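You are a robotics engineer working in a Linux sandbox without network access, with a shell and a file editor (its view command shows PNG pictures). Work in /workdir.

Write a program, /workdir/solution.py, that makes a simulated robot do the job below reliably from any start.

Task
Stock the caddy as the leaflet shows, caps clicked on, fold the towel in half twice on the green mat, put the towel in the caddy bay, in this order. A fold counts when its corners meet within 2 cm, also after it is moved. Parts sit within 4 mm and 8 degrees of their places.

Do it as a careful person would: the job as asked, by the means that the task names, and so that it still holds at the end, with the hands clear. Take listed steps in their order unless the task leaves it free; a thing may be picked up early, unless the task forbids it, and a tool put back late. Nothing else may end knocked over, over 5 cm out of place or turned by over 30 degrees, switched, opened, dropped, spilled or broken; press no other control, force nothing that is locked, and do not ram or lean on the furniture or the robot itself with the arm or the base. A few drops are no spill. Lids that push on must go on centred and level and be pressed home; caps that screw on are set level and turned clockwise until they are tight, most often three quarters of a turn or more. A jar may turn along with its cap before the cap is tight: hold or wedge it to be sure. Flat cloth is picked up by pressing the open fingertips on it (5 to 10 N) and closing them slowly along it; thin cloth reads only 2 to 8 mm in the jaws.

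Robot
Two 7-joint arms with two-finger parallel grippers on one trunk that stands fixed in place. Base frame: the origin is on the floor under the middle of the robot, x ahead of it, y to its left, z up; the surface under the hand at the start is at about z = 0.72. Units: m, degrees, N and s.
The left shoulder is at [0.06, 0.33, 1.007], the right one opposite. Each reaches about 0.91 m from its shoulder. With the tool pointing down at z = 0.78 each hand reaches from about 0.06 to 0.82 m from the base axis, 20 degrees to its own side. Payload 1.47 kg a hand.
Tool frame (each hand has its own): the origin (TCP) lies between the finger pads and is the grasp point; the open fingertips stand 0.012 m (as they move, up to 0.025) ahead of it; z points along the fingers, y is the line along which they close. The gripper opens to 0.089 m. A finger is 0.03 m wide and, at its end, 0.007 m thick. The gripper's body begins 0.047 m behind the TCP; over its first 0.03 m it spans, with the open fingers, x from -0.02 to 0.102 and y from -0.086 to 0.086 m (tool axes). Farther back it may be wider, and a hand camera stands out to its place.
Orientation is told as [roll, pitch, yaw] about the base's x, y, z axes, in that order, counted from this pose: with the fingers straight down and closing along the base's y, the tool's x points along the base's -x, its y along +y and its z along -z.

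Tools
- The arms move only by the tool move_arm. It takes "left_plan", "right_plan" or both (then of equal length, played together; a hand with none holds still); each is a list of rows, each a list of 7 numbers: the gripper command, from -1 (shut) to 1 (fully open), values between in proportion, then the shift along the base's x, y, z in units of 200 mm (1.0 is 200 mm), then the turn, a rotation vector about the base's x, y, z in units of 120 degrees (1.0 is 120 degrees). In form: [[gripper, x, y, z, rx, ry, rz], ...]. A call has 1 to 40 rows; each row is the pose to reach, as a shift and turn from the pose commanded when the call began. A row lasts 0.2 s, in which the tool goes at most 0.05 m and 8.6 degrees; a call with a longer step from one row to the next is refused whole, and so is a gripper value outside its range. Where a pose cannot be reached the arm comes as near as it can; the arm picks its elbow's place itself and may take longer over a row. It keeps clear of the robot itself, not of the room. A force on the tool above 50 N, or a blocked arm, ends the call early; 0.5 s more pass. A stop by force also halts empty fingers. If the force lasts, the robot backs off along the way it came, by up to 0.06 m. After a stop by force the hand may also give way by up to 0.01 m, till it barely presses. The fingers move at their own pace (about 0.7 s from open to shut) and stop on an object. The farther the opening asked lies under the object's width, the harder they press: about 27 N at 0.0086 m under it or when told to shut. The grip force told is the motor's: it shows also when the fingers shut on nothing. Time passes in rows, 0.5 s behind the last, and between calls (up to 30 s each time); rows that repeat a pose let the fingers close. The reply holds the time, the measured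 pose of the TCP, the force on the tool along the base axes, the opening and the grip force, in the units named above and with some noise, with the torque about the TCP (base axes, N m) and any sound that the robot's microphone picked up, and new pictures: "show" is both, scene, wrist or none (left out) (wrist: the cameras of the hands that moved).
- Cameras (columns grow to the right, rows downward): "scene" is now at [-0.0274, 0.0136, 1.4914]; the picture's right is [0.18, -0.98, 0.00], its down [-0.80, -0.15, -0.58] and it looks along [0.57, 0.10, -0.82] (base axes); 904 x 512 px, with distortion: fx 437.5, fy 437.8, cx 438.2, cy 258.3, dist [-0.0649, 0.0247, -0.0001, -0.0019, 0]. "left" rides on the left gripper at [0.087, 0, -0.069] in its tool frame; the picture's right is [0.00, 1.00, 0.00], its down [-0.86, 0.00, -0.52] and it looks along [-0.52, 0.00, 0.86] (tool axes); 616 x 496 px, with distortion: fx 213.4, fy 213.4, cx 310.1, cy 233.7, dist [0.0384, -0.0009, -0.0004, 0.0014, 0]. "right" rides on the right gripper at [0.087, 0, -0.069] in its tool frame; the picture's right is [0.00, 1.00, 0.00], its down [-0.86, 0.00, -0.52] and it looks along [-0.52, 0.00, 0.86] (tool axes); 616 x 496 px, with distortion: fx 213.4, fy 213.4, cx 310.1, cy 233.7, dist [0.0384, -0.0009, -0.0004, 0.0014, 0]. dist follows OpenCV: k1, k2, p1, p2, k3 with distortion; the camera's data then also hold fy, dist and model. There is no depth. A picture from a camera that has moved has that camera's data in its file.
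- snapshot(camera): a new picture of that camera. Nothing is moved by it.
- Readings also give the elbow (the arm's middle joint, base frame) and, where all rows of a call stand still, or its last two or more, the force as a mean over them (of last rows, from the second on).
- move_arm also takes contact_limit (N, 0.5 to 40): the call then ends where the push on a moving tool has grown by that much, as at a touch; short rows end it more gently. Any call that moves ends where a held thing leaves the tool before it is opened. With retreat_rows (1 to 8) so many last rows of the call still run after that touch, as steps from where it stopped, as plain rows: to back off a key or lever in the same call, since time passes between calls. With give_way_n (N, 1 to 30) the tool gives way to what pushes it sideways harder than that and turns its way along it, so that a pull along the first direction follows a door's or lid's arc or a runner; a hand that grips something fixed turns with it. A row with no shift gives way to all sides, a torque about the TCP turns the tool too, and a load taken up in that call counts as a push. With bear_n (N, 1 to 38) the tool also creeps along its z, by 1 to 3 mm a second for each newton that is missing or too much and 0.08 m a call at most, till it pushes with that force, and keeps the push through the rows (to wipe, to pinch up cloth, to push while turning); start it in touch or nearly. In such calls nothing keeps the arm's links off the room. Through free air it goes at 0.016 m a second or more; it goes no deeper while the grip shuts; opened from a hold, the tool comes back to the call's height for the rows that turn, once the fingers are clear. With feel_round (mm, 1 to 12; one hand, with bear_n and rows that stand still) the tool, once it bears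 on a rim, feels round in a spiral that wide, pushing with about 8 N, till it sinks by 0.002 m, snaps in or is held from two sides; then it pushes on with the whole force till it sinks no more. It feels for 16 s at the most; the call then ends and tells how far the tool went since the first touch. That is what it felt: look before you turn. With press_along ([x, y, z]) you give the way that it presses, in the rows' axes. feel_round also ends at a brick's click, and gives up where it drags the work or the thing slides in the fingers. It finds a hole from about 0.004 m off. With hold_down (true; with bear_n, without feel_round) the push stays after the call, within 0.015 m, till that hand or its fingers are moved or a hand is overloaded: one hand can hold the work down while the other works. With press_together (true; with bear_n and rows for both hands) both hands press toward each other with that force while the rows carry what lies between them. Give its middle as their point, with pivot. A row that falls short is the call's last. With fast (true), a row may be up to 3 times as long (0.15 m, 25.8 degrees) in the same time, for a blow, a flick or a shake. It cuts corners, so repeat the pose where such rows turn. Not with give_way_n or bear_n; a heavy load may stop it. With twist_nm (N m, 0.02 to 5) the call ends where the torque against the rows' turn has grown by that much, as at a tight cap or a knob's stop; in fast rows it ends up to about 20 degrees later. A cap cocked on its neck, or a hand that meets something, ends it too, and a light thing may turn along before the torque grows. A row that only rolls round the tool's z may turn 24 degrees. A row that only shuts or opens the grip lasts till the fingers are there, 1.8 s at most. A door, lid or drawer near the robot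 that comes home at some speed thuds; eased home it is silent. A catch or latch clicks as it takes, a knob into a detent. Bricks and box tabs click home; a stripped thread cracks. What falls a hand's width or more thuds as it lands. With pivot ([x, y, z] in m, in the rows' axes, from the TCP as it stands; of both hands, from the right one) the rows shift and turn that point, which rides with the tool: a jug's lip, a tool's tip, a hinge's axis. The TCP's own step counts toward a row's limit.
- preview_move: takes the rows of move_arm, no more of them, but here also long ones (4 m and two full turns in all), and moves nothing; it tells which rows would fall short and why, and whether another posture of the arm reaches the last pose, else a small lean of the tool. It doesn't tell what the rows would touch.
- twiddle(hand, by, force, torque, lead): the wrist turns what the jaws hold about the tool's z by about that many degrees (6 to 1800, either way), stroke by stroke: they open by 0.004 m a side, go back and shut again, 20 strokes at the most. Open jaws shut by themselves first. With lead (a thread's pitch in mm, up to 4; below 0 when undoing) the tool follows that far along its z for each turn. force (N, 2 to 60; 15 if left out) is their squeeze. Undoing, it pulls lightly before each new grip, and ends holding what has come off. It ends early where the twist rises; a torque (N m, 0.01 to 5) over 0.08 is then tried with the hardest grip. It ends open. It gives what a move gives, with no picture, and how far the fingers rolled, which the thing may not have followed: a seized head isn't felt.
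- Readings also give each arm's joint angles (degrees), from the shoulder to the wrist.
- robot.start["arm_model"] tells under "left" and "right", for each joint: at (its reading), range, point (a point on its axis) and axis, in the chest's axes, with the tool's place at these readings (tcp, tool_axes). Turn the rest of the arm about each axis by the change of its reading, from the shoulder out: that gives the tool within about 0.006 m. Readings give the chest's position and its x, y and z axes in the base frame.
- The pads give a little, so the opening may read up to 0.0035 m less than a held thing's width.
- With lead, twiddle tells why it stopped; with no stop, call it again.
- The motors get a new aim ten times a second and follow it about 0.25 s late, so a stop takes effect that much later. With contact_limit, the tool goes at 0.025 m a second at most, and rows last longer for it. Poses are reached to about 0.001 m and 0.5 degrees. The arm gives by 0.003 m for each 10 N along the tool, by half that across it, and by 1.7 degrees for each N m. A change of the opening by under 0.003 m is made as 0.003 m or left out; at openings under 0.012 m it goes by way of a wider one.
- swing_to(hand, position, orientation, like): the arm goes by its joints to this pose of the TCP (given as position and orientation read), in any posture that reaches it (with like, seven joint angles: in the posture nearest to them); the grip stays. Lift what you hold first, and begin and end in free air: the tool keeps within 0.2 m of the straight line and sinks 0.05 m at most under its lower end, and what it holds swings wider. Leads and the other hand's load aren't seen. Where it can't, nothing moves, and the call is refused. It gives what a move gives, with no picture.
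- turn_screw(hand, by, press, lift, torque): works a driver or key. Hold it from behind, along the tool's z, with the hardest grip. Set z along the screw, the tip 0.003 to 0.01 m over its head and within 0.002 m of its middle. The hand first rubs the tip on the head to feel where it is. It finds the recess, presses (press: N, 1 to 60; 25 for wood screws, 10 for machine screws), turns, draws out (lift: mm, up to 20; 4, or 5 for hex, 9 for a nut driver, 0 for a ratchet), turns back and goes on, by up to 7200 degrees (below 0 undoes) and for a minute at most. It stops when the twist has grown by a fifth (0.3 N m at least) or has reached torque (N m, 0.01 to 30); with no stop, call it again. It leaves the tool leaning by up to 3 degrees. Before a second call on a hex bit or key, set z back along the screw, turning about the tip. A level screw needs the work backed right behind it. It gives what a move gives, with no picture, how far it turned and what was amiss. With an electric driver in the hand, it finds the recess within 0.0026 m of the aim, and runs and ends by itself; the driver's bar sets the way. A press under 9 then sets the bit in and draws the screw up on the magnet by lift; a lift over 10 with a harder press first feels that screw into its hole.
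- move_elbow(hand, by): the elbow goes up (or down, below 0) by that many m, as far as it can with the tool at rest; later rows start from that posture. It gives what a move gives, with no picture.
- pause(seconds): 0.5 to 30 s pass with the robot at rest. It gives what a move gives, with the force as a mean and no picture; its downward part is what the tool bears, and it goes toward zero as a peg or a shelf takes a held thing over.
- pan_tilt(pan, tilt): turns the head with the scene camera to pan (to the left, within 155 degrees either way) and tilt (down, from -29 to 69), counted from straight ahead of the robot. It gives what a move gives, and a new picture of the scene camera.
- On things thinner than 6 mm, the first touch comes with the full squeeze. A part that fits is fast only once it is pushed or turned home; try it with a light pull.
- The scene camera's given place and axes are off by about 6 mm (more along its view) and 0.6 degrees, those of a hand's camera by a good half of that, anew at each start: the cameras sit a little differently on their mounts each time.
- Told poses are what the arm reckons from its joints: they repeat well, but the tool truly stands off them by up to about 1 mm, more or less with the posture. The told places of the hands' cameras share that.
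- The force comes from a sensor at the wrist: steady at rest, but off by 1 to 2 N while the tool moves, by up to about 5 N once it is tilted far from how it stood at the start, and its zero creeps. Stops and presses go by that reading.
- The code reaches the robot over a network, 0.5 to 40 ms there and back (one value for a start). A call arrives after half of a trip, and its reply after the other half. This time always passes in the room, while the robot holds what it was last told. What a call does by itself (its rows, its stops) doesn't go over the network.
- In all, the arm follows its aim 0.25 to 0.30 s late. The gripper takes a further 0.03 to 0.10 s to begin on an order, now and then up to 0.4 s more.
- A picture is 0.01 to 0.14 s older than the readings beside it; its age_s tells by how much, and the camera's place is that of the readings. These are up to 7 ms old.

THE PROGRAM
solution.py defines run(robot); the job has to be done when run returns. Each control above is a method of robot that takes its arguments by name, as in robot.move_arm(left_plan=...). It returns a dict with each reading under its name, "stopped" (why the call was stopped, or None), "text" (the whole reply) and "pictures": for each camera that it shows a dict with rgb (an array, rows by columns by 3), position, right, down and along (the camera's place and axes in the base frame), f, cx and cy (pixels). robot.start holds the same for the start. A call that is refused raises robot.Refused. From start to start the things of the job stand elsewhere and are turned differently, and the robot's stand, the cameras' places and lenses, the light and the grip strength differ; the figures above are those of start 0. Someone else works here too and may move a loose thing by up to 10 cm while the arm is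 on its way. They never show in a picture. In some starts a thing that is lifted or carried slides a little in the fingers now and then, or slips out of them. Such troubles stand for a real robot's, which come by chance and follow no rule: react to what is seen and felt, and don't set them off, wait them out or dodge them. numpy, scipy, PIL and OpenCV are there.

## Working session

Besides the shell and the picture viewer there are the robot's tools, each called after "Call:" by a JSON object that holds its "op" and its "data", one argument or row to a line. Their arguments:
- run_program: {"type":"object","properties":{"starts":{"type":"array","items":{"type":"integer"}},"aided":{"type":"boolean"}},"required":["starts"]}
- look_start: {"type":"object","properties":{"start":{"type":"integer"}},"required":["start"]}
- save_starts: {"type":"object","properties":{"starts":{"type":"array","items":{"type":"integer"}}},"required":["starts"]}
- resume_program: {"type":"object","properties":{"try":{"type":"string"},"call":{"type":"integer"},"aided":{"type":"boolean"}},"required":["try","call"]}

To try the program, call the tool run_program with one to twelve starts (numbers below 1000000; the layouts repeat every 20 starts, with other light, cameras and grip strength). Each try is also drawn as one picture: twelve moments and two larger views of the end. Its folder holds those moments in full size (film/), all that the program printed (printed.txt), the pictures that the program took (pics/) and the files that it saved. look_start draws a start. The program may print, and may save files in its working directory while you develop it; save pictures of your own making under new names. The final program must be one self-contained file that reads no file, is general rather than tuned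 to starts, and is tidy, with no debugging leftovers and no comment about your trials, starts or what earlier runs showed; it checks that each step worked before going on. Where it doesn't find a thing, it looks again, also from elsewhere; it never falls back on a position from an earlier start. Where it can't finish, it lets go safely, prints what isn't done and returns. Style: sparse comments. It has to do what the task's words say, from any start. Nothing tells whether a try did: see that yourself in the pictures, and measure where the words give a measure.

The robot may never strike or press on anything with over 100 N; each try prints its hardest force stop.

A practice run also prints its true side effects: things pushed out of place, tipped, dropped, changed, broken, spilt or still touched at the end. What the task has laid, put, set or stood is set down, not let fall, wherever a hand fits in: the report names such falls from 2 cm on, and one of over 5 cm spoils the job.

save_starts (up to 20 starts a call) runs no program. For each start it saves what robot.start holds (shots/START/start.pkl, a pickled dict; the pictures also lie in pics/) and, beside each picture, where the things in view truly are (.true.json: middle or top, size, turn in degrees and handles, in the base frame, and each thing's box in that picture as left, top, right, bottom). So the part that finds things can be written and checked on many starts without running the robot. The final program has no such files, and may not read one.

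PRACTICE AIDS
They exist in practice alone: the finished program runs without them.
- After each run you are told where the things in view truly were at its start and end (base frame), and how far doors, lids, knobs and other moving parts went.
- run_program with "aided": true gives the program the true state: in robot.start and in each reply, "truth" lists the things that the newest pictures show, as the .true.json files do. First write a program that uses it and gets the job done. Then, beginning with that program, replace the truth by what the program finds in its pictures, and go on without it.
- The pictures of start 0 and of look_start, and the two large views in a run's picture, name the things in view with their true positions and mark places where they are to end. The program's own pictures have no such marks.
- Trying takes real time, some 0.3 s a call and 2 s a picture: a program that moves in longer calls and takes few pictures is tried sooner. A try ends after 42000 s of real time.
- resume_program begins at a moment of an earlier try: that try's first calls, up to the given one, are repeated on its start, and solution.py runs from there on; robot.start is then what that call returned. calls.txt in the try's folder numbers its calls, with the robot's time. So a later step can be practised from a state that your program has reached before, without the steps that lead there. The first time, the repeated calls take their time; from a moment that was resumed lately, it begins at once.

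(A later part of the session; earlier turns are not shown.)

```bash
cd /workdir && wc -l src/*.py && cat src/60_towel.py
```

```text
    67 src/00_head.py
   185 src/10_motion.py
   140 src/20_caddy.py
   305 src/30_parts.py
    95 src/35_grips.py
   187 src/40_mat.py
    71 src/50_cloth.py
   516 src/60_towel.py
   435 src/70_stock.py
  2001 total


# ---------------------------------------------------------------- the towel

LONG, SHORT = 0.36, 0.3
HOLDS = 0.0012
HIGH = 0.98
PITCH = 25
HEM = 0.045
CAMERA = 0.087
# Compass directions that suit the arms' reach: of the towel drawn out, its diagonal, its length when spread, the first crease.
TRAIL, DIAGONAL, SPREAD, CREASE = 42, 105, -15, 120
# How two hands stand on a line from the right to the left one: each nose's turn from that line, and the pitch.
FACING = ((-180, PITCH), (0, PITCH))
HANGING = ((-180, 0), (0, 0))
AHEAD = ((-135, PITCH), (-45, PITCH))
IN_LINE = ((0, 0), (0, 45))
UPRIGHT = ((-135, 0), (-45, 0))
REACHING = ((-100, 10), (-60, 35))
IN_BAY = ((0, -26), (0, 10))
DOWN = [0, 0, -1]


def over(point, height, nose, pitch, roll=0):
    """The stance that has the fingers' lowest corners at a height over the mat."""
    return at(point, MAT + height + FINGER * abs(toward(pitch)[1])), nose, pitch, roll


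def resting(point, height, nose, pitch):
    """The stance that has the lowest edge of the shut fingers over a point."""
    return over(point + np.sign(pitch) * FINGER * toward(pitch)[0] * toward(nose), height, nose, pitch)


def pair(middle, height, line, span, form, roll=0):
    return {hand: over(middle + side * toward(line) * span / 2, height, line + turn, pitch, roll)
            for (hand, side), (turn, pitch) in zip(SIDES.items(), form)}


class Towel:
    def __init__(self, arms, hands, caddy, bodies):
        self.arms, self.hands, self.caddy, self.bodies = arms, hands, caddy, bodies
        self.mat, self.holding, self.folds, self.lowest = None, set(), 0, None

    def go(self, ways, **options):
        arms, hands = self.arms, self.hands
        hands.go(ways, **options)
        if any(arms.opening(hand) < HOLDS for hand in self.holding):
            raise Missed('the towel slipped out')
        if 'contact_limit' not in options and any(np.linalg.norm(hands.tip(h) - way[-1][0]) > 0.015 for h, way in ways.items()):
            raise Missed('a hand did not get there')

    def both(self, stances, **options):
        self.go({hand: [stance[hand] for stance in stances] for hand in HANDS}, **options)

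    def enter(self, stances):
        for hand, (tip, nose, pitch, _) in stances.items():
            if hand in self.hands.parked and not self.hands.enter(hand, at(tip, HIGH), nose, pitch):
                raise Missed('a hand did not get there')

    def has_room(self, hand, stance, gap):
        pos, rot = self.hands.pose(hand, *stance)
        joints = self.arms.chain[hand].posture(pos, rot)
        points = pos + 0.01 * UP + np.vstack(hand_points(gap)) @ tool_axes(rot).T
        return joints is not None and abs(joints[6]) < 150 and room_for(points, self.bodies, self.caddy) > 0.01

    def held(self):
        """The middle, direction and length of the line between the fingertips."""
        left, right = (self.hands.tip(hand)[:2] for hand in HANDS)
        return (left + right) / 2, heading(left - right), np.linalg.norm(left - right)

    def withdraw(self, which=HANDS):
        hands = self.hands
        busy = [hand for hand in which if hand not in hands.parked]
        if busy:
            hands.go({hand: [(at(hands.tip(hand), max(HIGH, hands.tip(hand)[2])),)] for hand in busy})
        for hand in busy[::-1] * 2:
            hands.park(hand)

    def survey(self):
        """Find the mat, and learn from its edges how the cameras are mounted."""
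        arms, hands = self.arms, self.hands
        for turn in (0, 20, -20):
            if turn:
                arms.robot.pan_tilt(pan=10 + turn, tilt=55)
            views = {'scene': [arms.look('scene')]}
            rough = spot_mat(views['scene'][0])
            if rough:
                break
        else:
            raise Failed('the mat was not found')
        for hand, side in SIDES.items():
            stances = [(at(rough.world(uv), z), side * nose, 0) for uv, z, nose in (
                ((-0.13, 0.1 * side - 0.04), HIGH, -50), ((-0.1, -0.06), 0.92, 30), ((-0.06, 0.05 * side - 0.02), HIGH, 100))]
            if hands.enter(hand, *stances[0]):
                views[hand] = [arms.look(hand)]
                for stance in stances[1:]:
                    hands.go({hand: [stance]})
                    views[hand].append(arms.look(hand))
            self.withdraw()
        self.mat, fixes = fit_mat(views, rough)
        arms.fix.update(fixes)
        log('mat', self.mat.xy.round(4), round(self.mat.yaw, 2), (self.mat.half * 2).round(4), {k: v.round(4).tolist() for k, v in fixes.items()})

    def outline(self):
        return towel_in(self.arms.look('scene'), self.mat.world([0, -0.2]), (0.3, 0.44), 0.002)

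    def unmoved(self, outline):
        """Make sure that no mat shows where the towel was."""
        view = self.arms.look('scene')
        shift = 0.008 * np.array([toward(angle) for angle in range(0, 360, 90)])
        bare = (view.sample(green_map(view), lifted(outline.points[::7, None] + shift, MAT)) > 0.5).all(1)
        if bare.mean() > 0.01:
            raise Missed('the towel was moved')

    def sight(self, corners, window=0.03, contrast=0.5):
        """Look straight down on corners, {hand: (point, outward direction, nose)}; returns the outline's and the top layer's."""
        stances = {hand: over(point - CAMERA * toward(nose), 0.05, nose, 0) for hand, (point, _, nose) in corners.items()}
        self.enter(stances)
        self.go({hand: [stance] for hand, stance in stances.items()}, gap=0.03)
        seen = []
        for hand, (point, outward, _) in corners.items():
            view = self.arms.look(hand)
            corner = towel_in(view, point, 0.07, 0.001).corner(outward, window)
            if np.linalg.norm(corner - point) > 0.04:
                raise Missed('the towel is not where it was')
            seen.append((corner, top_corner(view, corner, outward, contrast)))
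            rec('sight', hand=hand, guess=point, seen=seen[-1], outward=outward)
        return np.swapaxes(seen, 0, 1)

    def press(self, stances, force, shifts=None, gaps=(0, 0)):
        """Press the fingertips on the cloth; they may then be shifted along it, or opened from one gap to another."""
        hands = self.hands
        self.enter(stances)
        self.go({hand: [(tip + 0.04 * UP, *bearing)] for hand, (tip, *bearing) in stances.items()}, gap=gaps[0])
        self.go({hand: [(tip + 0.006 * UP,)] for hand, (tip, *_) in stances.items()}, step=0.02)
        shares = np.r_[np.zeros(8), np.linspace(0, 1, 9), 1] if shifts or gaps[1] else np.zeros(10)
        self.arms.play({hand: [(self.arms.aim[hand][0] + at(shifts[hand], 0) * share if shifts else self.arms.aim[hand][0],
                                self.arms.aim[hand][1], np.interp(share, (0, 1), gaps)) for share in shares] for hand in stances},
< truncated lines 200-339 >
...1 * way, 0.38, SPREAD + 90, span, AHEAD)], step=0.03)
        span = self.stretch(end + 0.31 * way, 0.38, SPREAD + 90, 0.35, AHEAD, 1.5)
        self.both([pair(end + s * way, height, SPREAD + 90, span, AHEAD) for s, height in
                   ((0.34, 0.34), (0.32, 0.295), (0.24, 0.235), (0.14, 0.155), (0.04, 0.06), (0, 0.01))], step=0.03)
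        self.let_go(HANDS, 0.03)
        for inset, gaps in ((0.035, (0.03, 0.07)), (0.008, (0.02, 0.06))):
            self.press(pair(end + inset * 0.707 * way, 0, SPREAD + 90, span - inset * 1.414, UPRIGHT), 5, gaps=gaps)

    # Folding

    def fold_once(self, quad):
        """Pinch the middles of the long edges, so that the halves hang together, and lay them down."""
        seen, _ = self.sight({hand: (corner, quad.axis + 45 * side, quad.axis + 20 * side)
                              for (hand, side), corner in zip(SIDES.items(), quad.front)}, 0.06)
        line = heading(seen[0] - seen[1])
        ends = [corner + (LONG / 2 - 0.0025) * toward(line + 90) for corner in seen]
        self.both([pair(np.mean(ends, 0), 0.05, line, SHORT - 0.02, FACING)], gap=0.05)
        for end, (hand, side) in zip(ends, SIDES.items()):
            out, along = ((towel_in(self.arms.look(hand), end, 0.04, 0.001).points - end) @ turn2(line) * side).T
            end += side * toward(line) * min(out[np.abs(along - finger) < 0.004].max(initial=-0.04) for finger in (-0.028, 0.028))
        rec('fold1', left=ends[0], right=ends[1], quad=quad.corners)
        middle, span = np.mean(ends, 0), np.linalg.norm(ends[0] - ends[1]) - 0.02 - 2 * FINGER
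        self.unmoved(quad.outline)
        self.both([pair(middle, 0.04, line, span, FACING)])
        if not self.pinch(pair(middle, 0.004, line, span, FACING), 0.05):
            raise Missed('the fingers caught no cloth')
        way = toward(CREASE + 90)
        start = self.mat.world([-0.06, -0.005]) - 0.11 * way
        self.both([pair(middle, 0.115, line, span, FACING), pair(start - 0.015 * way, 0.2, CREASE, span, FACING)], step=0.03)
        span = self.stretch(start - 0.015 * way, 0.2, CREASE, SHORT, FACING, 1.5)
        self.both([pair(start + s * way, height, CREASE, span, FACING) for s, height in
                   ((0, 0.154), (0.03, 0.129), (0.165, 0.019), (0.175, 0.007))], step=0.02)
        self.let_go(HANDS, 0.022)

    def hem(self, edge, outline):
        """Gather the edge between two points with both hands, all layers together, leaving the rest as it lies."""
        line = heading(edge[0] - edge[1])
        way = toward(line + 90)
        left, right = (end - side * toward(line) * (0.012 + FINGER * toward(pitch)[0])
                       for end, side, (_, pitch) in zip(edge, SIDES.values(), IN_LINE))
        middle, span = (left + right) / 2 + (HEM - 0.03) * way, np.linalg.norm(left - right)
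        self.go({'left': [pair(middle, 0.05, line, span, IN_LINE)['left']]}, gap=0.06)
        self.enter(pair(middle, 0, line, span + 0.1, IN_LINE))
        self.both([pair(middle, 0.04, line, span, IN_LINE, 5)], gap=0.06)
        self.unmoved(outline)
        if not self.pinch(pair(middle, 0.004, line, span, IN_LINE, 5), 0.06, way):
            raise Missed('the fingers caught no cloth')

    def comb(self, middle, height, line, span, form, way):
        """Open, and stroke the gathered edge flat."""
        self.holding = set()
        self.arms.play({hand: [(*self.arms.aim[hand], 0.04)] for hand in HANDS})
        self.both([pair(middle + s * way, height + up, line, span, form) for s, up in ((0, 0.004), (0.08, 0))], step=0.01)
        self.both([pair(middle + 0.08 * way, height + 0.04, line, span, form)])

    def even_up(self, quad):
        """Slide the strip's top layer until the lower one just shows beside it at both corners; False if it won't."""
        axis, outward = toward(quad.axis), toward(quad.axis - 90)
        unseen = np.full(2, -0.003)
        for _ in range(5):
            corners, tops = self.sight({hand: (corner, quad.axis - 90 + 45 * side, quad.axis - 90)
                                        for (hand, side), corner in zip(SIDES.items(), quad.corners[[3, 2]])}, 0.045, 0.38)
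            shows = (corners - tops) @ outward > 0.001
            shorts, aside = np.where(shows, (corners - tops) @ outward, unseen), (corners - tops).sum(0) @ axis
            rec('even', shorts=shorts, aside=aside, axis=quad.axis)
            if shorts.min() > 0 and shorts.max() < 0.009 and abs(aside) < 0.008:
                return True
            self.slide_top(tops, tops + np.outer(shorts - 0.004, outward) + aside * axis)
            unseen = np.where(shows | (unseen > 0), 0.002, -0.011)
        return False

    def slide_top(self, corners, goals):
        """Slide the strip's top layer so that its two corners go to their goals, pulling rather than pushing it."""
        line = heading(corners[0] - corners[1])
        turn, outward = turn2(heading(goals[0] - goals[1]) - line), toward(line - 90)
        spots = [corner - 0.03 * side * toward(line) - (0.035 if (goal - corner) @ outward > -0.005 else 0.11) * outward
                 for corner, goal, side in zip(corners, goals, SIDES.values())]
        self.press({hand: resting(spot, 0, line + nose, pitch) for hand, spot, (nose, pitch) in zip(HANDS, spots, REACHING)}, 5,
                   {hand: goals.mean(0) + turn @ (spot - corners.mean(0)) - spot for hand, spot in zip(HANDS, spots)})

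    def fold_twice(self, quad):
        """Lay one end of the strip over onto the other."""
        self.withdraw(['right'])
        goal, start = (self.sight({'left': (quad.corners[k], quad.axis + turn, quad.axis - 90)})[0, 0] for k, turn in ((3, -45), (2, -135)))
        turned = heading(quad.corners[3] - quad.corners[0])
        self.hem([start, start + quad.corners[1] - quad.corners[2]], quad.outline)
        middle, line, span = self.held()
        way = toward(turned + 90)
        end = goal + (middle - start) @ toward(line) * toward(turned) - (HEM + 0.003) * way
        radius = np.linalg.norm(end - middle) / 2
        mark(self, 'hem', line=line, turned=turned, goal=goal, start=start)
        self.both([pair(middle + (end - middle) * (1 - toward(angle)[0]) / 2, 0.015 + 0.85 * radius * toward(angle)[1],
                        line + (turned - line) * angle / 180, span, IN_LINE) for angle in range(30, 180, 20)], step=0.02)
        self.comb(end, 0.015, turned, span, IN_LINE, way)
        self.press(pair(end + (HEM - 0.012) * way, 0.005, turned, span + 0.015, IN_LINE), 18)
        self.step_aside(-way)
        self.lowest = goal

    def step_aside(self, way):
        """Take the right hand out from under the left arm."""
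        self.go({'right': [(self.hands.tip('right') + at(0.17 * way, 0.02),)]})
        self.withdraw(['right'])

    def square_up(self, quad):
        """Slide the top layer's corner over the lowest one; returns the outline's corner, or None if they don't meet."""
        axis = toward(quad.axis)
        for turn in range(3):
            (corner,), (top,) = self.sight({'left': (quad.corners[3], quad.axis - 45, quad.axis - 45)})
            lowest = self.lowest if np.linalg.norm(self.lowest - corner) < 0.04 else corner
            shift = lowest - 0.004 * axis - top
            rec('square', corner=corner, top=top, lowest=lowest, axis=quad.axis)
            if np.linalg.norm(shift) < 0.007 or turn == 2:
                return corner if max(spatial.distance.pdist([corner, top, lowest])) < 0.02 else None
            spot = top - (0.035 if shift @ axis > -0.005 else 0.08) * axis - 0.045 * toward(quad.axis - 90)
            self.press({'left': over(spot, 0.003, quad.axis - 90, 0)}, 5, {'left': 1.1 * shift})

    def gather(self, edge):
        """Gather all layers of the packet's left edge between the fingers of both hands; the inner fingers stand still."""
        arms, hands = self.arms, self.hands
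        line, length = heading(edge[0] - edge[1]), np.linalg.norm(edge[0] - edge[1])
        way, wide, narrow = toward(line - 90), 0.07, 0.013
        insets = np.clip(length - 0.11, 0.045, 0.055), 0.045
        feet = {hand: end - side * inset * toward(line) + 0.054 * way for (hand, side), end, inset in zip(SIDES.items(), edge, insets)}

        def stance(hand, gap, height, aside=0.0):
            # The outer finger is held lower than the inner one by the packet's thickness.
            roll = -math.degrees(math.atan2(0.0053, gap + 0.007))
            return over(feet[hand] + (aside - gap / 2) * way, height, line, IN_LINE[HANDS.index(hand)][1], roll)

        self.go({'left': [(at(hands.tip('left'), MAT + 0.06),), stance('left', wide, 0.05)]}, gap=wide)
        self.enter({'right': stance('right', wide, 0, 0.17)})
        self.go({'right': [stance('right', wide, 0.06, 0.17), stance('right', wide, 0.05)]}, gap=wide)
        self.go({hand: [stance(hand, wide, 0.002)] for hand in HANDS}, step=0.02)
        press = {'bear_n': 8, 'press_along': DOWN}
        arms.play({hand: [(*arms.aim[hand], wide)] * 7 for hand in HANDS}, **press)
        gaps, rows = np.linspace(wide, narrow, 12), {}
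        for hand in HANDS:
            (pos, rot), poses = arms.aim[hand], [hands.pose(hand, *stance(hand, gap, 0)) for gap in (*gaps, narrow)]
            rows[hand] = [(pos + pose[0] - poses[0][0], pose[1] * poses[0][1].inv() * rot, gap) for pose, gap in zip(poses[1:], gaps)]
        arms.play(rows, **press)
        arms.play({hand: [(arms.aim[hand][0] + 0.005 * UP, arms.aim[hand][1], gap) for gap in (narrow, narrow, 0)] for hand in HANDS})
        mark(self, 'gathered', 'both', line=line, length=length)
        # A wide reading means that a layer lies crosswise and keeps the pads off the others.
        if not all(HOLDS < arms.opening(hand) < most for hand, most in zip(HANDS, (0.0086, 0.012))):
            arms.play({hand: [(pos + 0.005 * UP, rot, gap) for pos, rot, gap in rows[hand][::-1]] for hand in HANDS})
            self.go({hand: [stance(hand, wide, 0.05)] for hand in HANDS})
            self.press({hand: over(feet[hand] - 0.03 * way, 0.004, line, pitch) for hand, (_, pitch) in zip(HANDS, IN_LINE)}, 10)
            self.step_aside(way)
            raise Missed('the fingers did not get all layers')
        hands.go({hand: [(hands.tip(hand) + 0.02 * UP,)] for hand in HANDS}, step=0.015)
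        self.holding = set(HANDS)

    def hang(self):
        """How far below the fingers the towel seems to hang."""
        view, (middle, line, _) = self.arms.look('scene'), self.held()
        along, drop = np.meshgrid(np.arange(-0.12, 0.12, 0.002), np.arange(0.02, 0.24, 0.002))
        sheet = lifted(middle + along[..., None] * toward(line), self.hands.tip('left')[2] - drop)
        return (drop * largest_patch(view.sample(yellow_map(view), sheet) > 0.5)).max()

    def carry(self, quad, corner):
        """Take the folded towel by the edge that its corners end, and lay it in the bay; False if a layer falls away."""
        self.gather(np.array([corner, corner + quad.corners[0] - quad.corners[3]]))
        middle, line, span = self.held()
        across = (self.caddy.yaw + 90) % 180
        way, into = toward(across + 90), toward(line - 90)
        bay = self.caddy.world(BAY) + ((middle - corner) @ toward(line) + 0.086) * toward(across)
        self.both([pair(middle + s * into, height, line, span, IN_LINE) for s, height in ((0.03, 0.075), (0.06, 0.125), (0.07, 0.19))]
                  + [pair(bay - 0.06 * way + s * toward(across), height, across, span, IN_BAY) for s, height in ((0.12, 0.19), (0, 0.16))], step=0.03)
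        drop = self.hang()
        mark(self, 'hang', None, drop=drop)
        if drop > 0.145:
            self.let_go(['right'])
            self.withdraw(['right'])
            return False
        self.both([pair(bay + s * way, height, across, span, IN_BAY) for s, height in
                   ((-0.075, 0.105), (-0.06, 0.088), (-0.02, 0.055), (0.015, 0.022), (0.022, 0.008))], step=0.015)
        self.holding = set()
        self.arms.play({hand: [(*self.arms.aim[hand], 0.045)] for hand in HANDS})
        self.both([pair(bay + s * way, height, across, span, IN_BAY) for s, height in ((0.026, 0.03), (0.03, 0.08))], step=0.015)
        mark(self, 'released', 'left')
        self.press(pair(bay + 0.04 * way, 0.012, across, span, IN_BAY), 8)
        self.both([pair(bay, 0.26, across, span + 0.04, IN_BAY)])
        return True

    def lies_in_bay(self, outline):
        """Whether the towel lies within the bay as a rectangle, with the top layer's corner at the outline's."""
        quad = outline.quad((self.caddy.yaw + 90) % 180 + 90, 0.005)
        if not quad.fits((0.1, 0.18), (0.15, 0.205)) or (np.abs(self.caddy.local(quad.corners) - BAY) > BAY_HALF + 0.012).any():
            return False
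        (corner,), (top,) = self.sight({'left': (quad.corners[3], quad.axis - 45, quad.axis - 90)})
        rec('bay', corner=corner, top=top, axis=quad.axis)
        return np.linalg.norm(corner - top) < 0.02

    def advance(self):
        """Do what the towel needs next; True once it lies folded in the bay."""
        outline = self.outline()
        strip, flat = outline.quad(CREASE, 0.004 * self.folds), outline.quad(SPREAD, 0)
        log('STEP', self.arms.reply['time_s'], 'folds', self.folds)
        folded(self.folds)
        rec('step', folds=self.folds, strip=strip.corners, flat=flat.corners)
        if self.folds == 2 and self.lies_in_bay(outline):
            return True
        if self.folds == 2 and self.mat.holds(strip.corners) and strip.fits((0.12, 0.19), (0.15, 0.22), 0.06, 0.04):
            corner = self.square_up(strip)
            if corner is not None and self.carry(strip, corner):
                return False
        elif self.folds == 1 and strip.fits((0.25, 0.33), (0.14, 0.215), 0.05, 0.04) and self.even_up(strip):
            self.fold_twice(strip)
            self.folds = 2
            return False
        elif flat.fits((0.305, 0.38), (0.25, 0.315), 0.05, 0.04) and flat.sides[3] > 0.27:
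            self.fold_once(flat)
            self.folds = 1
            return False
        if not self.holding:
            self.withdraw(['right'])
            if self.folds:
                self.pluck(outline, CREASE - 225 if self.mat.holds(strip.corners) else -45)
            else:
                self.scoop('left', self.loose_tip(outline))
        self.folds = 0
        self.opposite_corners()
        self.short_edge()
        self.lay_out()
        return False

    def stow(self):
        self.survey()
        for _ in range(40):
            try:
                if self.advance():
                    return self.withdraw()
            except (Missed, self.arms.robot.Refused) as reason:
                print(f'Looking again: {reason}.')
                log('MISSED', self.arms.reply['time_s'], reason)
                self.put_down()
            self.withdraw()
        raise Failed('the towel could not be folded and laid in the bay')
```

```bash
cd /workdir && cat dev/e50.py dev/ev.py dev/dbg.py dev/common.py dev/mks.sh
```

```text
UNTIL = 820
_opp = Towel.opposite_corners
def _opposite(self):
    if self.arms.reply['time_s'] > UNTIL: raise Failed('time')
    return _opp(self)
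Towel.opposite_corners = _opposite
_adv2 = Towel.advance
def _advance2(self):
    if self.arms.reply['time_s'] > UNTIL + 480: raise Failed('time')
    return _adv2(self)
Towel.advance = _advance2

def run(robot):
    a = Arms(robot); H = Hands(a)
    H.park('left')
    S = Stocker(a, H)
    try:
        S.stock()
    except Failed as e:
        print('FAILED', e); log('FAILED', e)
    except Exception:
        log(traceback.format_exc()); print('CRASH in stock')
    log('STOCKED', a.reply['time_s'])
    a.move('right', at(a.aim['right'][0], 1.0), gap=FULL)
    H.park('right')
    try:
        Towel(a, H, S.caddy, list(S.bodies.values())).stow()
        log('DONE')
    except Failed as e:
        log('FAILED', e)
    except Exception:
        log(traceback.format_exc()); print('CRASH in towel')
    a.look('scene'); log('END', a.reply['time_s']); folded(2)

EVENTS = []
def rec(tag, **values):
    EVENTS.append(dict(tag=tag, t=TRUE.get('now'), c=own(), towel=TRUE.get('towel'), shot=len(SHOTS) - 1, **values))
    pickle.dump(EVENTS, open('events.pkl', 'wb'))
    c = own()
    if c is None: return
    mm = lambda v: (1000 * np.array(v)).round().astype(int).tolist()
    if tag == 'fold1':
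        q = values['quad']; TRUE['top'], TRUE['low'] = ([int(np.linalg.norm(c[:, :2] - p, axis=1).argmin()) for p in q[k]] for k in ([0, 3], [1, 2]))
    if tag == 'even':
        log('   EVEN', TRUE['now'], 'seen', mm(values['shorts']), mm(values['aside']), 'true', mm((c[TRUE['low']] - c[TRUE['top']])[:, :2] @ turn2(values['axis'] - 90)), 'z', mm(c[TRUE['top'] + TRUE['low'], 2] - MAT))
    if tag in ('square', 'bay'):
        p = c[[TRUE['low'][0], *TRUE['top'], TRUE['low'][1]]]; A = turn2(values['axis']); f = lambda q: mm((q - p[0, :2]) @ A)
        log('  ', tag.upper(), TRUE['now'], 'plies', f(p[1:, :2]), 'z', mm(p[:, 2] - MAT), 'max', mm(spatial.distance.pdist(p).max()), 'seen top', f(values['top']), 'corner', f(values['corner']), 'lowest', f(values['lowest']) if 'lowest' in values else '')
def mark(T, tag, cam='right', **values):
    a = T.arms
    for one in (HANDS if cam == 'both' else [cam] if cam else []): a.look(one)
    rec(tag, o=[a.opening(h) for h in HANDS], tips=[T.hands.tip(h) for h in HANDS], **values)
    c = own()
    if c is None: return
    p = c[[TRUE['low'][0], *TRUE['top'], TRUE['low'][1]]]
    log('  ', tag, a.reply['time_s'], np.sort(1000 * spatial.distance.pdist(c)).round().astype(int).tolist(), 'z', (1000 * (p[:, 2] - MAT)).round().astype(int).tolist(), [a.opening(h) for h in HANDS], {k: round(float(v), 3) for k, v in values.items() if k in ('drop', 'length')})

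# ---- dev only
import pickle, time
def note(a, h, tag=''):
    r = a.reply
    keep = [l[:170] for l in r['text'].split('\n') if not l.startswith(('left_', 'right_', 'chest', 'head', 'time', 'left joints', 'right joints', 'stopped in row'))]
    log(tag, "t", r['time_s'], f"{r[h + '_position']} {r[h + '_orientation']} F{r[h + '_force']} o{r[h + '_opening']} g{r[h + '_grip_force']} q{[round(v) for v in r[h + '_joint angles']]}", 'STOP' if r['stopped'] else '', keep or '')
def truth(r):
    return {t['name']: t for t in r.get('truth', [])}
def tw(r):
    t = truth(r).get('towel')
    if t:
        c = np.array(t['own_corners'])
        log("   towel", t['own_corners'], 'open', t['lies_open'], 'top', t['top_z'], 'sides', np.round(np.linalg.norm(c - np.roll(c, 1, 0), axis=1), 3))
        return c
def brief(a, h, tag):
    r = a.reply
    log(f"{tag} {h[0]} t{r['time_s']} z{r[h+'_position'][2]} F{r[h+'_force']} o{r[h+'_opening']} g{r[h+'_grip_force']}", [l[:110] for l in r['text'].split('\n') if not l.startswith(('left_', 'right_', 'chest', 'head', 'time', 'left joints', 'right joints', 'stops so'))] or '')
def park(a, h):
    a.swing(h, np.array([0.3, a.chain[h].side * 0.55, 1.05]), attitude(180))
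def corners(a, cam='scene'):
    return tw(a.robot.snapshot(camera=cam))
MODEL = {'left': {'at': [31.41, -6.32, -2.9, 120.87, -0.37, 65.41, -151.31], 'range': [[-175.0, 175.0], [-116.0, 118.0], [-175.0, 175.0], [-3.0, 181.0], [-175.0, 175.0], [-95.0, 178.0], [-175.0, 175.0]], 'point': [[0.06, 0.33, 0.0], [0.06, 0.33, 0.0], [0.0325, 0.3468, 0.2912], [0.0783, 0.3219, 0.297], [0.3801, 0.1574, 0.2251], [0.3801, 0.1574, 0.2251], [0.4469, 0.1209, 0.1281]], 'axis': [[0.0, 0.0, -1.0], [0.5212, 0.8534, 0.0], [0.0939, -0.0573, -0.9939], [0.4777, 0.8785, -0.0056], [-0.7979, 0.4365, 0.4157], [0.48, 0.8773, 0.0002], [-0.0005, 0.0, 1.0]], 'slides': [False, False, False, False, False, False, False], 'tcp': [0.4469, 0.1209, -0.0217], 'tool_axes': [[-1.0, 0.0, -0.0005], [0.0, 1.0, 0.0], [0.0005, 0.0, -1.0]]}, 'right': {'at': [80.16, -31.32, -48.12, 124.14, -23.24, 78.9, -138.75], 'range': [[-175.0, 175.0], [-116.0, 118.0], [-175.0, 175.0], [-3.0, 181.0], [-175.0, 175.0], [-95.0, 178.0], [-175.0, 175.0]], 'point': [[0.06, -0.33, 0.0], [0.06, -0.33, 0.0], [0.034, -0.4801, 0.2503], [0.0776, -0.4573, 0.2685], [0.3607, -0.2496, 0.2726], [0.3607, -0.2496, 0.2726], [0.4179, -0.1995, 0.1756]], 'axis': [[0.0, 0.0, 1.0], [-0.9853, 0.171, 0.0], [-0.0889, -0.5122, 0.8543], [-0.5489, 0.7408, 0.3871], [0.7378, 0.6471, -0.1922], [-0.6594, 0.7518, -0.0002], [0.0003, 0.0, -1.0]], 'slides': [False, False, False, False, False, False, False], 'tcp': [0.4179, -0.1995, 0.0258], 'tool_axes': [[-1.0, -0.0001, -0.0003], [-0.0001, 1.0, 0.0], [0.0003, 0.0, -1.0]]}}
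LOG = []
def log(*args):
    with open('log.txt', 'a') as f: print(*args, file=f)
def resumed(robot):
    robot.start.setdefault('arm_model', MODEL)
    a = Arms(robot)
    for h in HANDS:
        a.gap[h] = 0 if a.opening(h) < 0.012 else a.opening(h)
    return a
def hands_resumed(a):
    H = Hands(a)
    for h in HANDS:
        r = a.aim[h][1]; nose = wrap(split(r)[1] + 180)
        f = lambda v: (r.inv() * lean(v[2], v[0] + 90) * attitude(v[0] + 180, v[1])).as_rotvec()
        H.bearing[h] = tuple(optimize.least_squares(f, [nose, 0, 0]).x.round(1))
    return H

_play = Arms.play
def _logged(self, ways, **options):
    ok = _play(self, ways, **options)
    if not ok and 'as much as was asked' not in self.reply['text'] or 'thud' in self.reply['text']: log('   !!', self.reply['time_s'], [l[:200] for l in self.reply['text'].split('\n') if not l.startswith(('left_', 'right_', 'chest', 'head', 'time', 'left joints', 'right joints', 'stops so'))], [[round(v) for v in self.reply[h + '_joint angles']] for h in ways])
    return ok
Arms.play = _logged
_swing = Arms.swing
def _swung(self, hand, pos, rot):
    ok = _swing(self, hand, pos, rot)
    if not ok: log('   !! swing failed', hand, np.round(pos, 3), rot.as_euler('xyz', degrees=True).round())
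    return ok
Arms.swing = _swung

NAMES={'air duster can':'can','wipes pot':'pot','blue spray bottle':'blue bottle','green spray bottle':'green bottle','swab tube':'swab tube','keyboard brush':'brush','label remover bottle':'remover','blue spray cap':'blue cap','green spray cap':'green cap','red spray cap':'red cap','teal pot lid':'lid'}
TRUE = {}
SHOTS = []
def _look(self, camera):
    r = dict(self.robot.snapshot(camera=camera), time_s=self.reply.get('time_s', 0))
    for n, t in truth(r).items():
        n = NAMES.get(n, n); old = TRUE.get(n)
        if old and 'centre' in t and n != 'towel' and np.linalg.norm(np.subtract(t['centre'], old['centre'])) > 0.004 and n != TRUE.get('held'):
            log('  ## MOVED', n, old['centre'], '->', t['centre'], 'tilt', t.get('tilt'), 'yaw', old['yaw'], t['yaw'], 'between', old['t'], r['time_s'])
        TRUE[n] = dict(t, t=r['time_s'])
    TRUE['now'] = r['time_s']
    p = r['pictures'][camera]
    SHOTS.append(dict(camera=camera, t=r['time_s'], fix=self.fix[camera].copy(), truth=truth(r), gap=self.opening(camera) if camera in HANDS else None,
                      pose={h: (self.pose(h)[0], self.pose(h)[1].as_matrix()) for h in HANDS}))
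    pickle.dump(SHOTS, open('shots.pkl', 'wb'))
    return View(p, self.fix[camera], self.opening(camera) if camera in HANDS else None)
Arms.look = _look
def off(body):
    t = TRUE.get(body.name)
    if not t: return 'no truth'
    e = (body.point(body.shape.height / 2) - t['centre']) * 1000
    return f"[{e[0]:.1f} {e[1]:.1f} {e[2]:.1f} tilt {t['tilt']}{'' if t['t'] == TRUE['now'] else ' OLD'}]"

_pick = Stocker.pick
def _picked(self, body, *args):
    TRUE['held'] = None
    _pick(self, body, *args)
    TRUE['held'] = body.name
Stocker.pick = _picked

def spread_of(a, tag, cam='scene'):
    t = truth(a.robot.snapshot(camera=cam)).get('towel')
    if not t: return log(tag, 'no towel')
    c = np.array(t['own_corners']); d = c[:, None] - c[None]
    log(tag, 'mean', c.mean(0).round(3), 'rel', ((c - c.mean(0)) * 1000).round().astype(int).tolist(), 'max xy %.0f 3d %.0f' % (1000 * np.linalg.norm(d[..., :2], axis=2).max(), 1000 * np.linalg.norm(d, axis=2).max()), 'open', t['lies_open'], 'top', t['top_z'], 'o', a.opening('left'), a.opening('right'))
    return c
def start2(robot):
    a = resumed(robot); T = Towel(a); H = T.hands = hands_resumed(a)
    T.mat = Mat(0.5603, 0.2494, 0, 0.46, 0.40)
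    a.fix.update(scene=np.array([0.0047, -0.0034, 0.0051, -0.0057, -0.0015, -0.0062]), left=np.array([0.0003, -0.0017, -0.0097, -0.0023, 0.006, 0.0031]), right=np.array([-0.0016, -0.0012, 0.0016, 0.0023, -0.0071, 0.0023]))
    return a, T, H

def own():
    t = TRUE.get('towel')
    return np.array(t['own_corners']) if t else None
def nearest(p):
    c = own()
    if c is None: return ''
    d = np.linalg.norm(c[:, :2] - p, axis=1); return f'true corner {d.argmin()} at {1000 * d.min():.0f} z {c[d.argmin(), 2]}'
def folded(folds):
    c = own()
    if c is None: return
    d = 1000 * np.linalg.norm(c[:, None] - c[None], axis=2)
    log('   true', c.round(3).tolist(), 'open', TRUE['towel']['lies_open'], 'top', TRUE['towel']['top_z'], 'DIST', np.sort(d[np.triu_indices(4, 1)]).round().astype(int).tolist())
def stocked(caddy):
    s = Stocker.__new__(Stocker); s.caddy, s.bodies = caddy, {}
    for n in ORDER: s.bodies[n] = s.seat(n)
    return list(s.bodies.values())

import traceback, os
_advance = Towel.advance
STATES = []
def _adv(self):
    STATES.append(dict(t=self.arms.reply['time_s'], mat=[*self.mat.xy, self.mat.yaw, *(2 * self.mat.half)], caddy=[*self.caddy.xy, self.caddy.yaw],
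                       fix={k: v.tolist() for k, v in self.arms.fix.items()}, folds=self.folds))
    pickle.dump(STATES, open('states.pkl', 'wb'))
    return _advance(self)
Towel.advance = _adv
def coin(n=2): return os.urandom(1)[0] % n
def towel_only(robot):
    a = Arms(robot); H = Hands(a)
    H.park('left')
    S = Stocker(a, H)
    S.survey()
    T = truth(robot.start); bodies = []
    for n, t in T.items():
        if n in NAMES: bodies.append(Body(NAMES[n], at(t['centre'], TABLE)))
    log('STOCKED', a.reply['time_s'])
    a.move('right', at(a.aim['right'][0], 1.0), gap=FULL)
    H.park('right')
    try:
        Towel(a, H, S.caddy, bodies).stow()
    except Failed as e:
        log('FAILED', e)
    except Exception:
        log(traceback.format_exc()); print('CRASH in towel')
    a.look('scene'); log('END', a.reply['time_s']); folded(2)
#!/bin/bash
cd /workdir; cat src/[0-8]*.py dev/dbg.py dev/common.py "$@" > solution.py; python3 -c "import ast;ast.parse(open('solution.py').read())"; python3 -m pyflakes solution.py 2>/dev/null | grep undefined; wc -l solution.py
```

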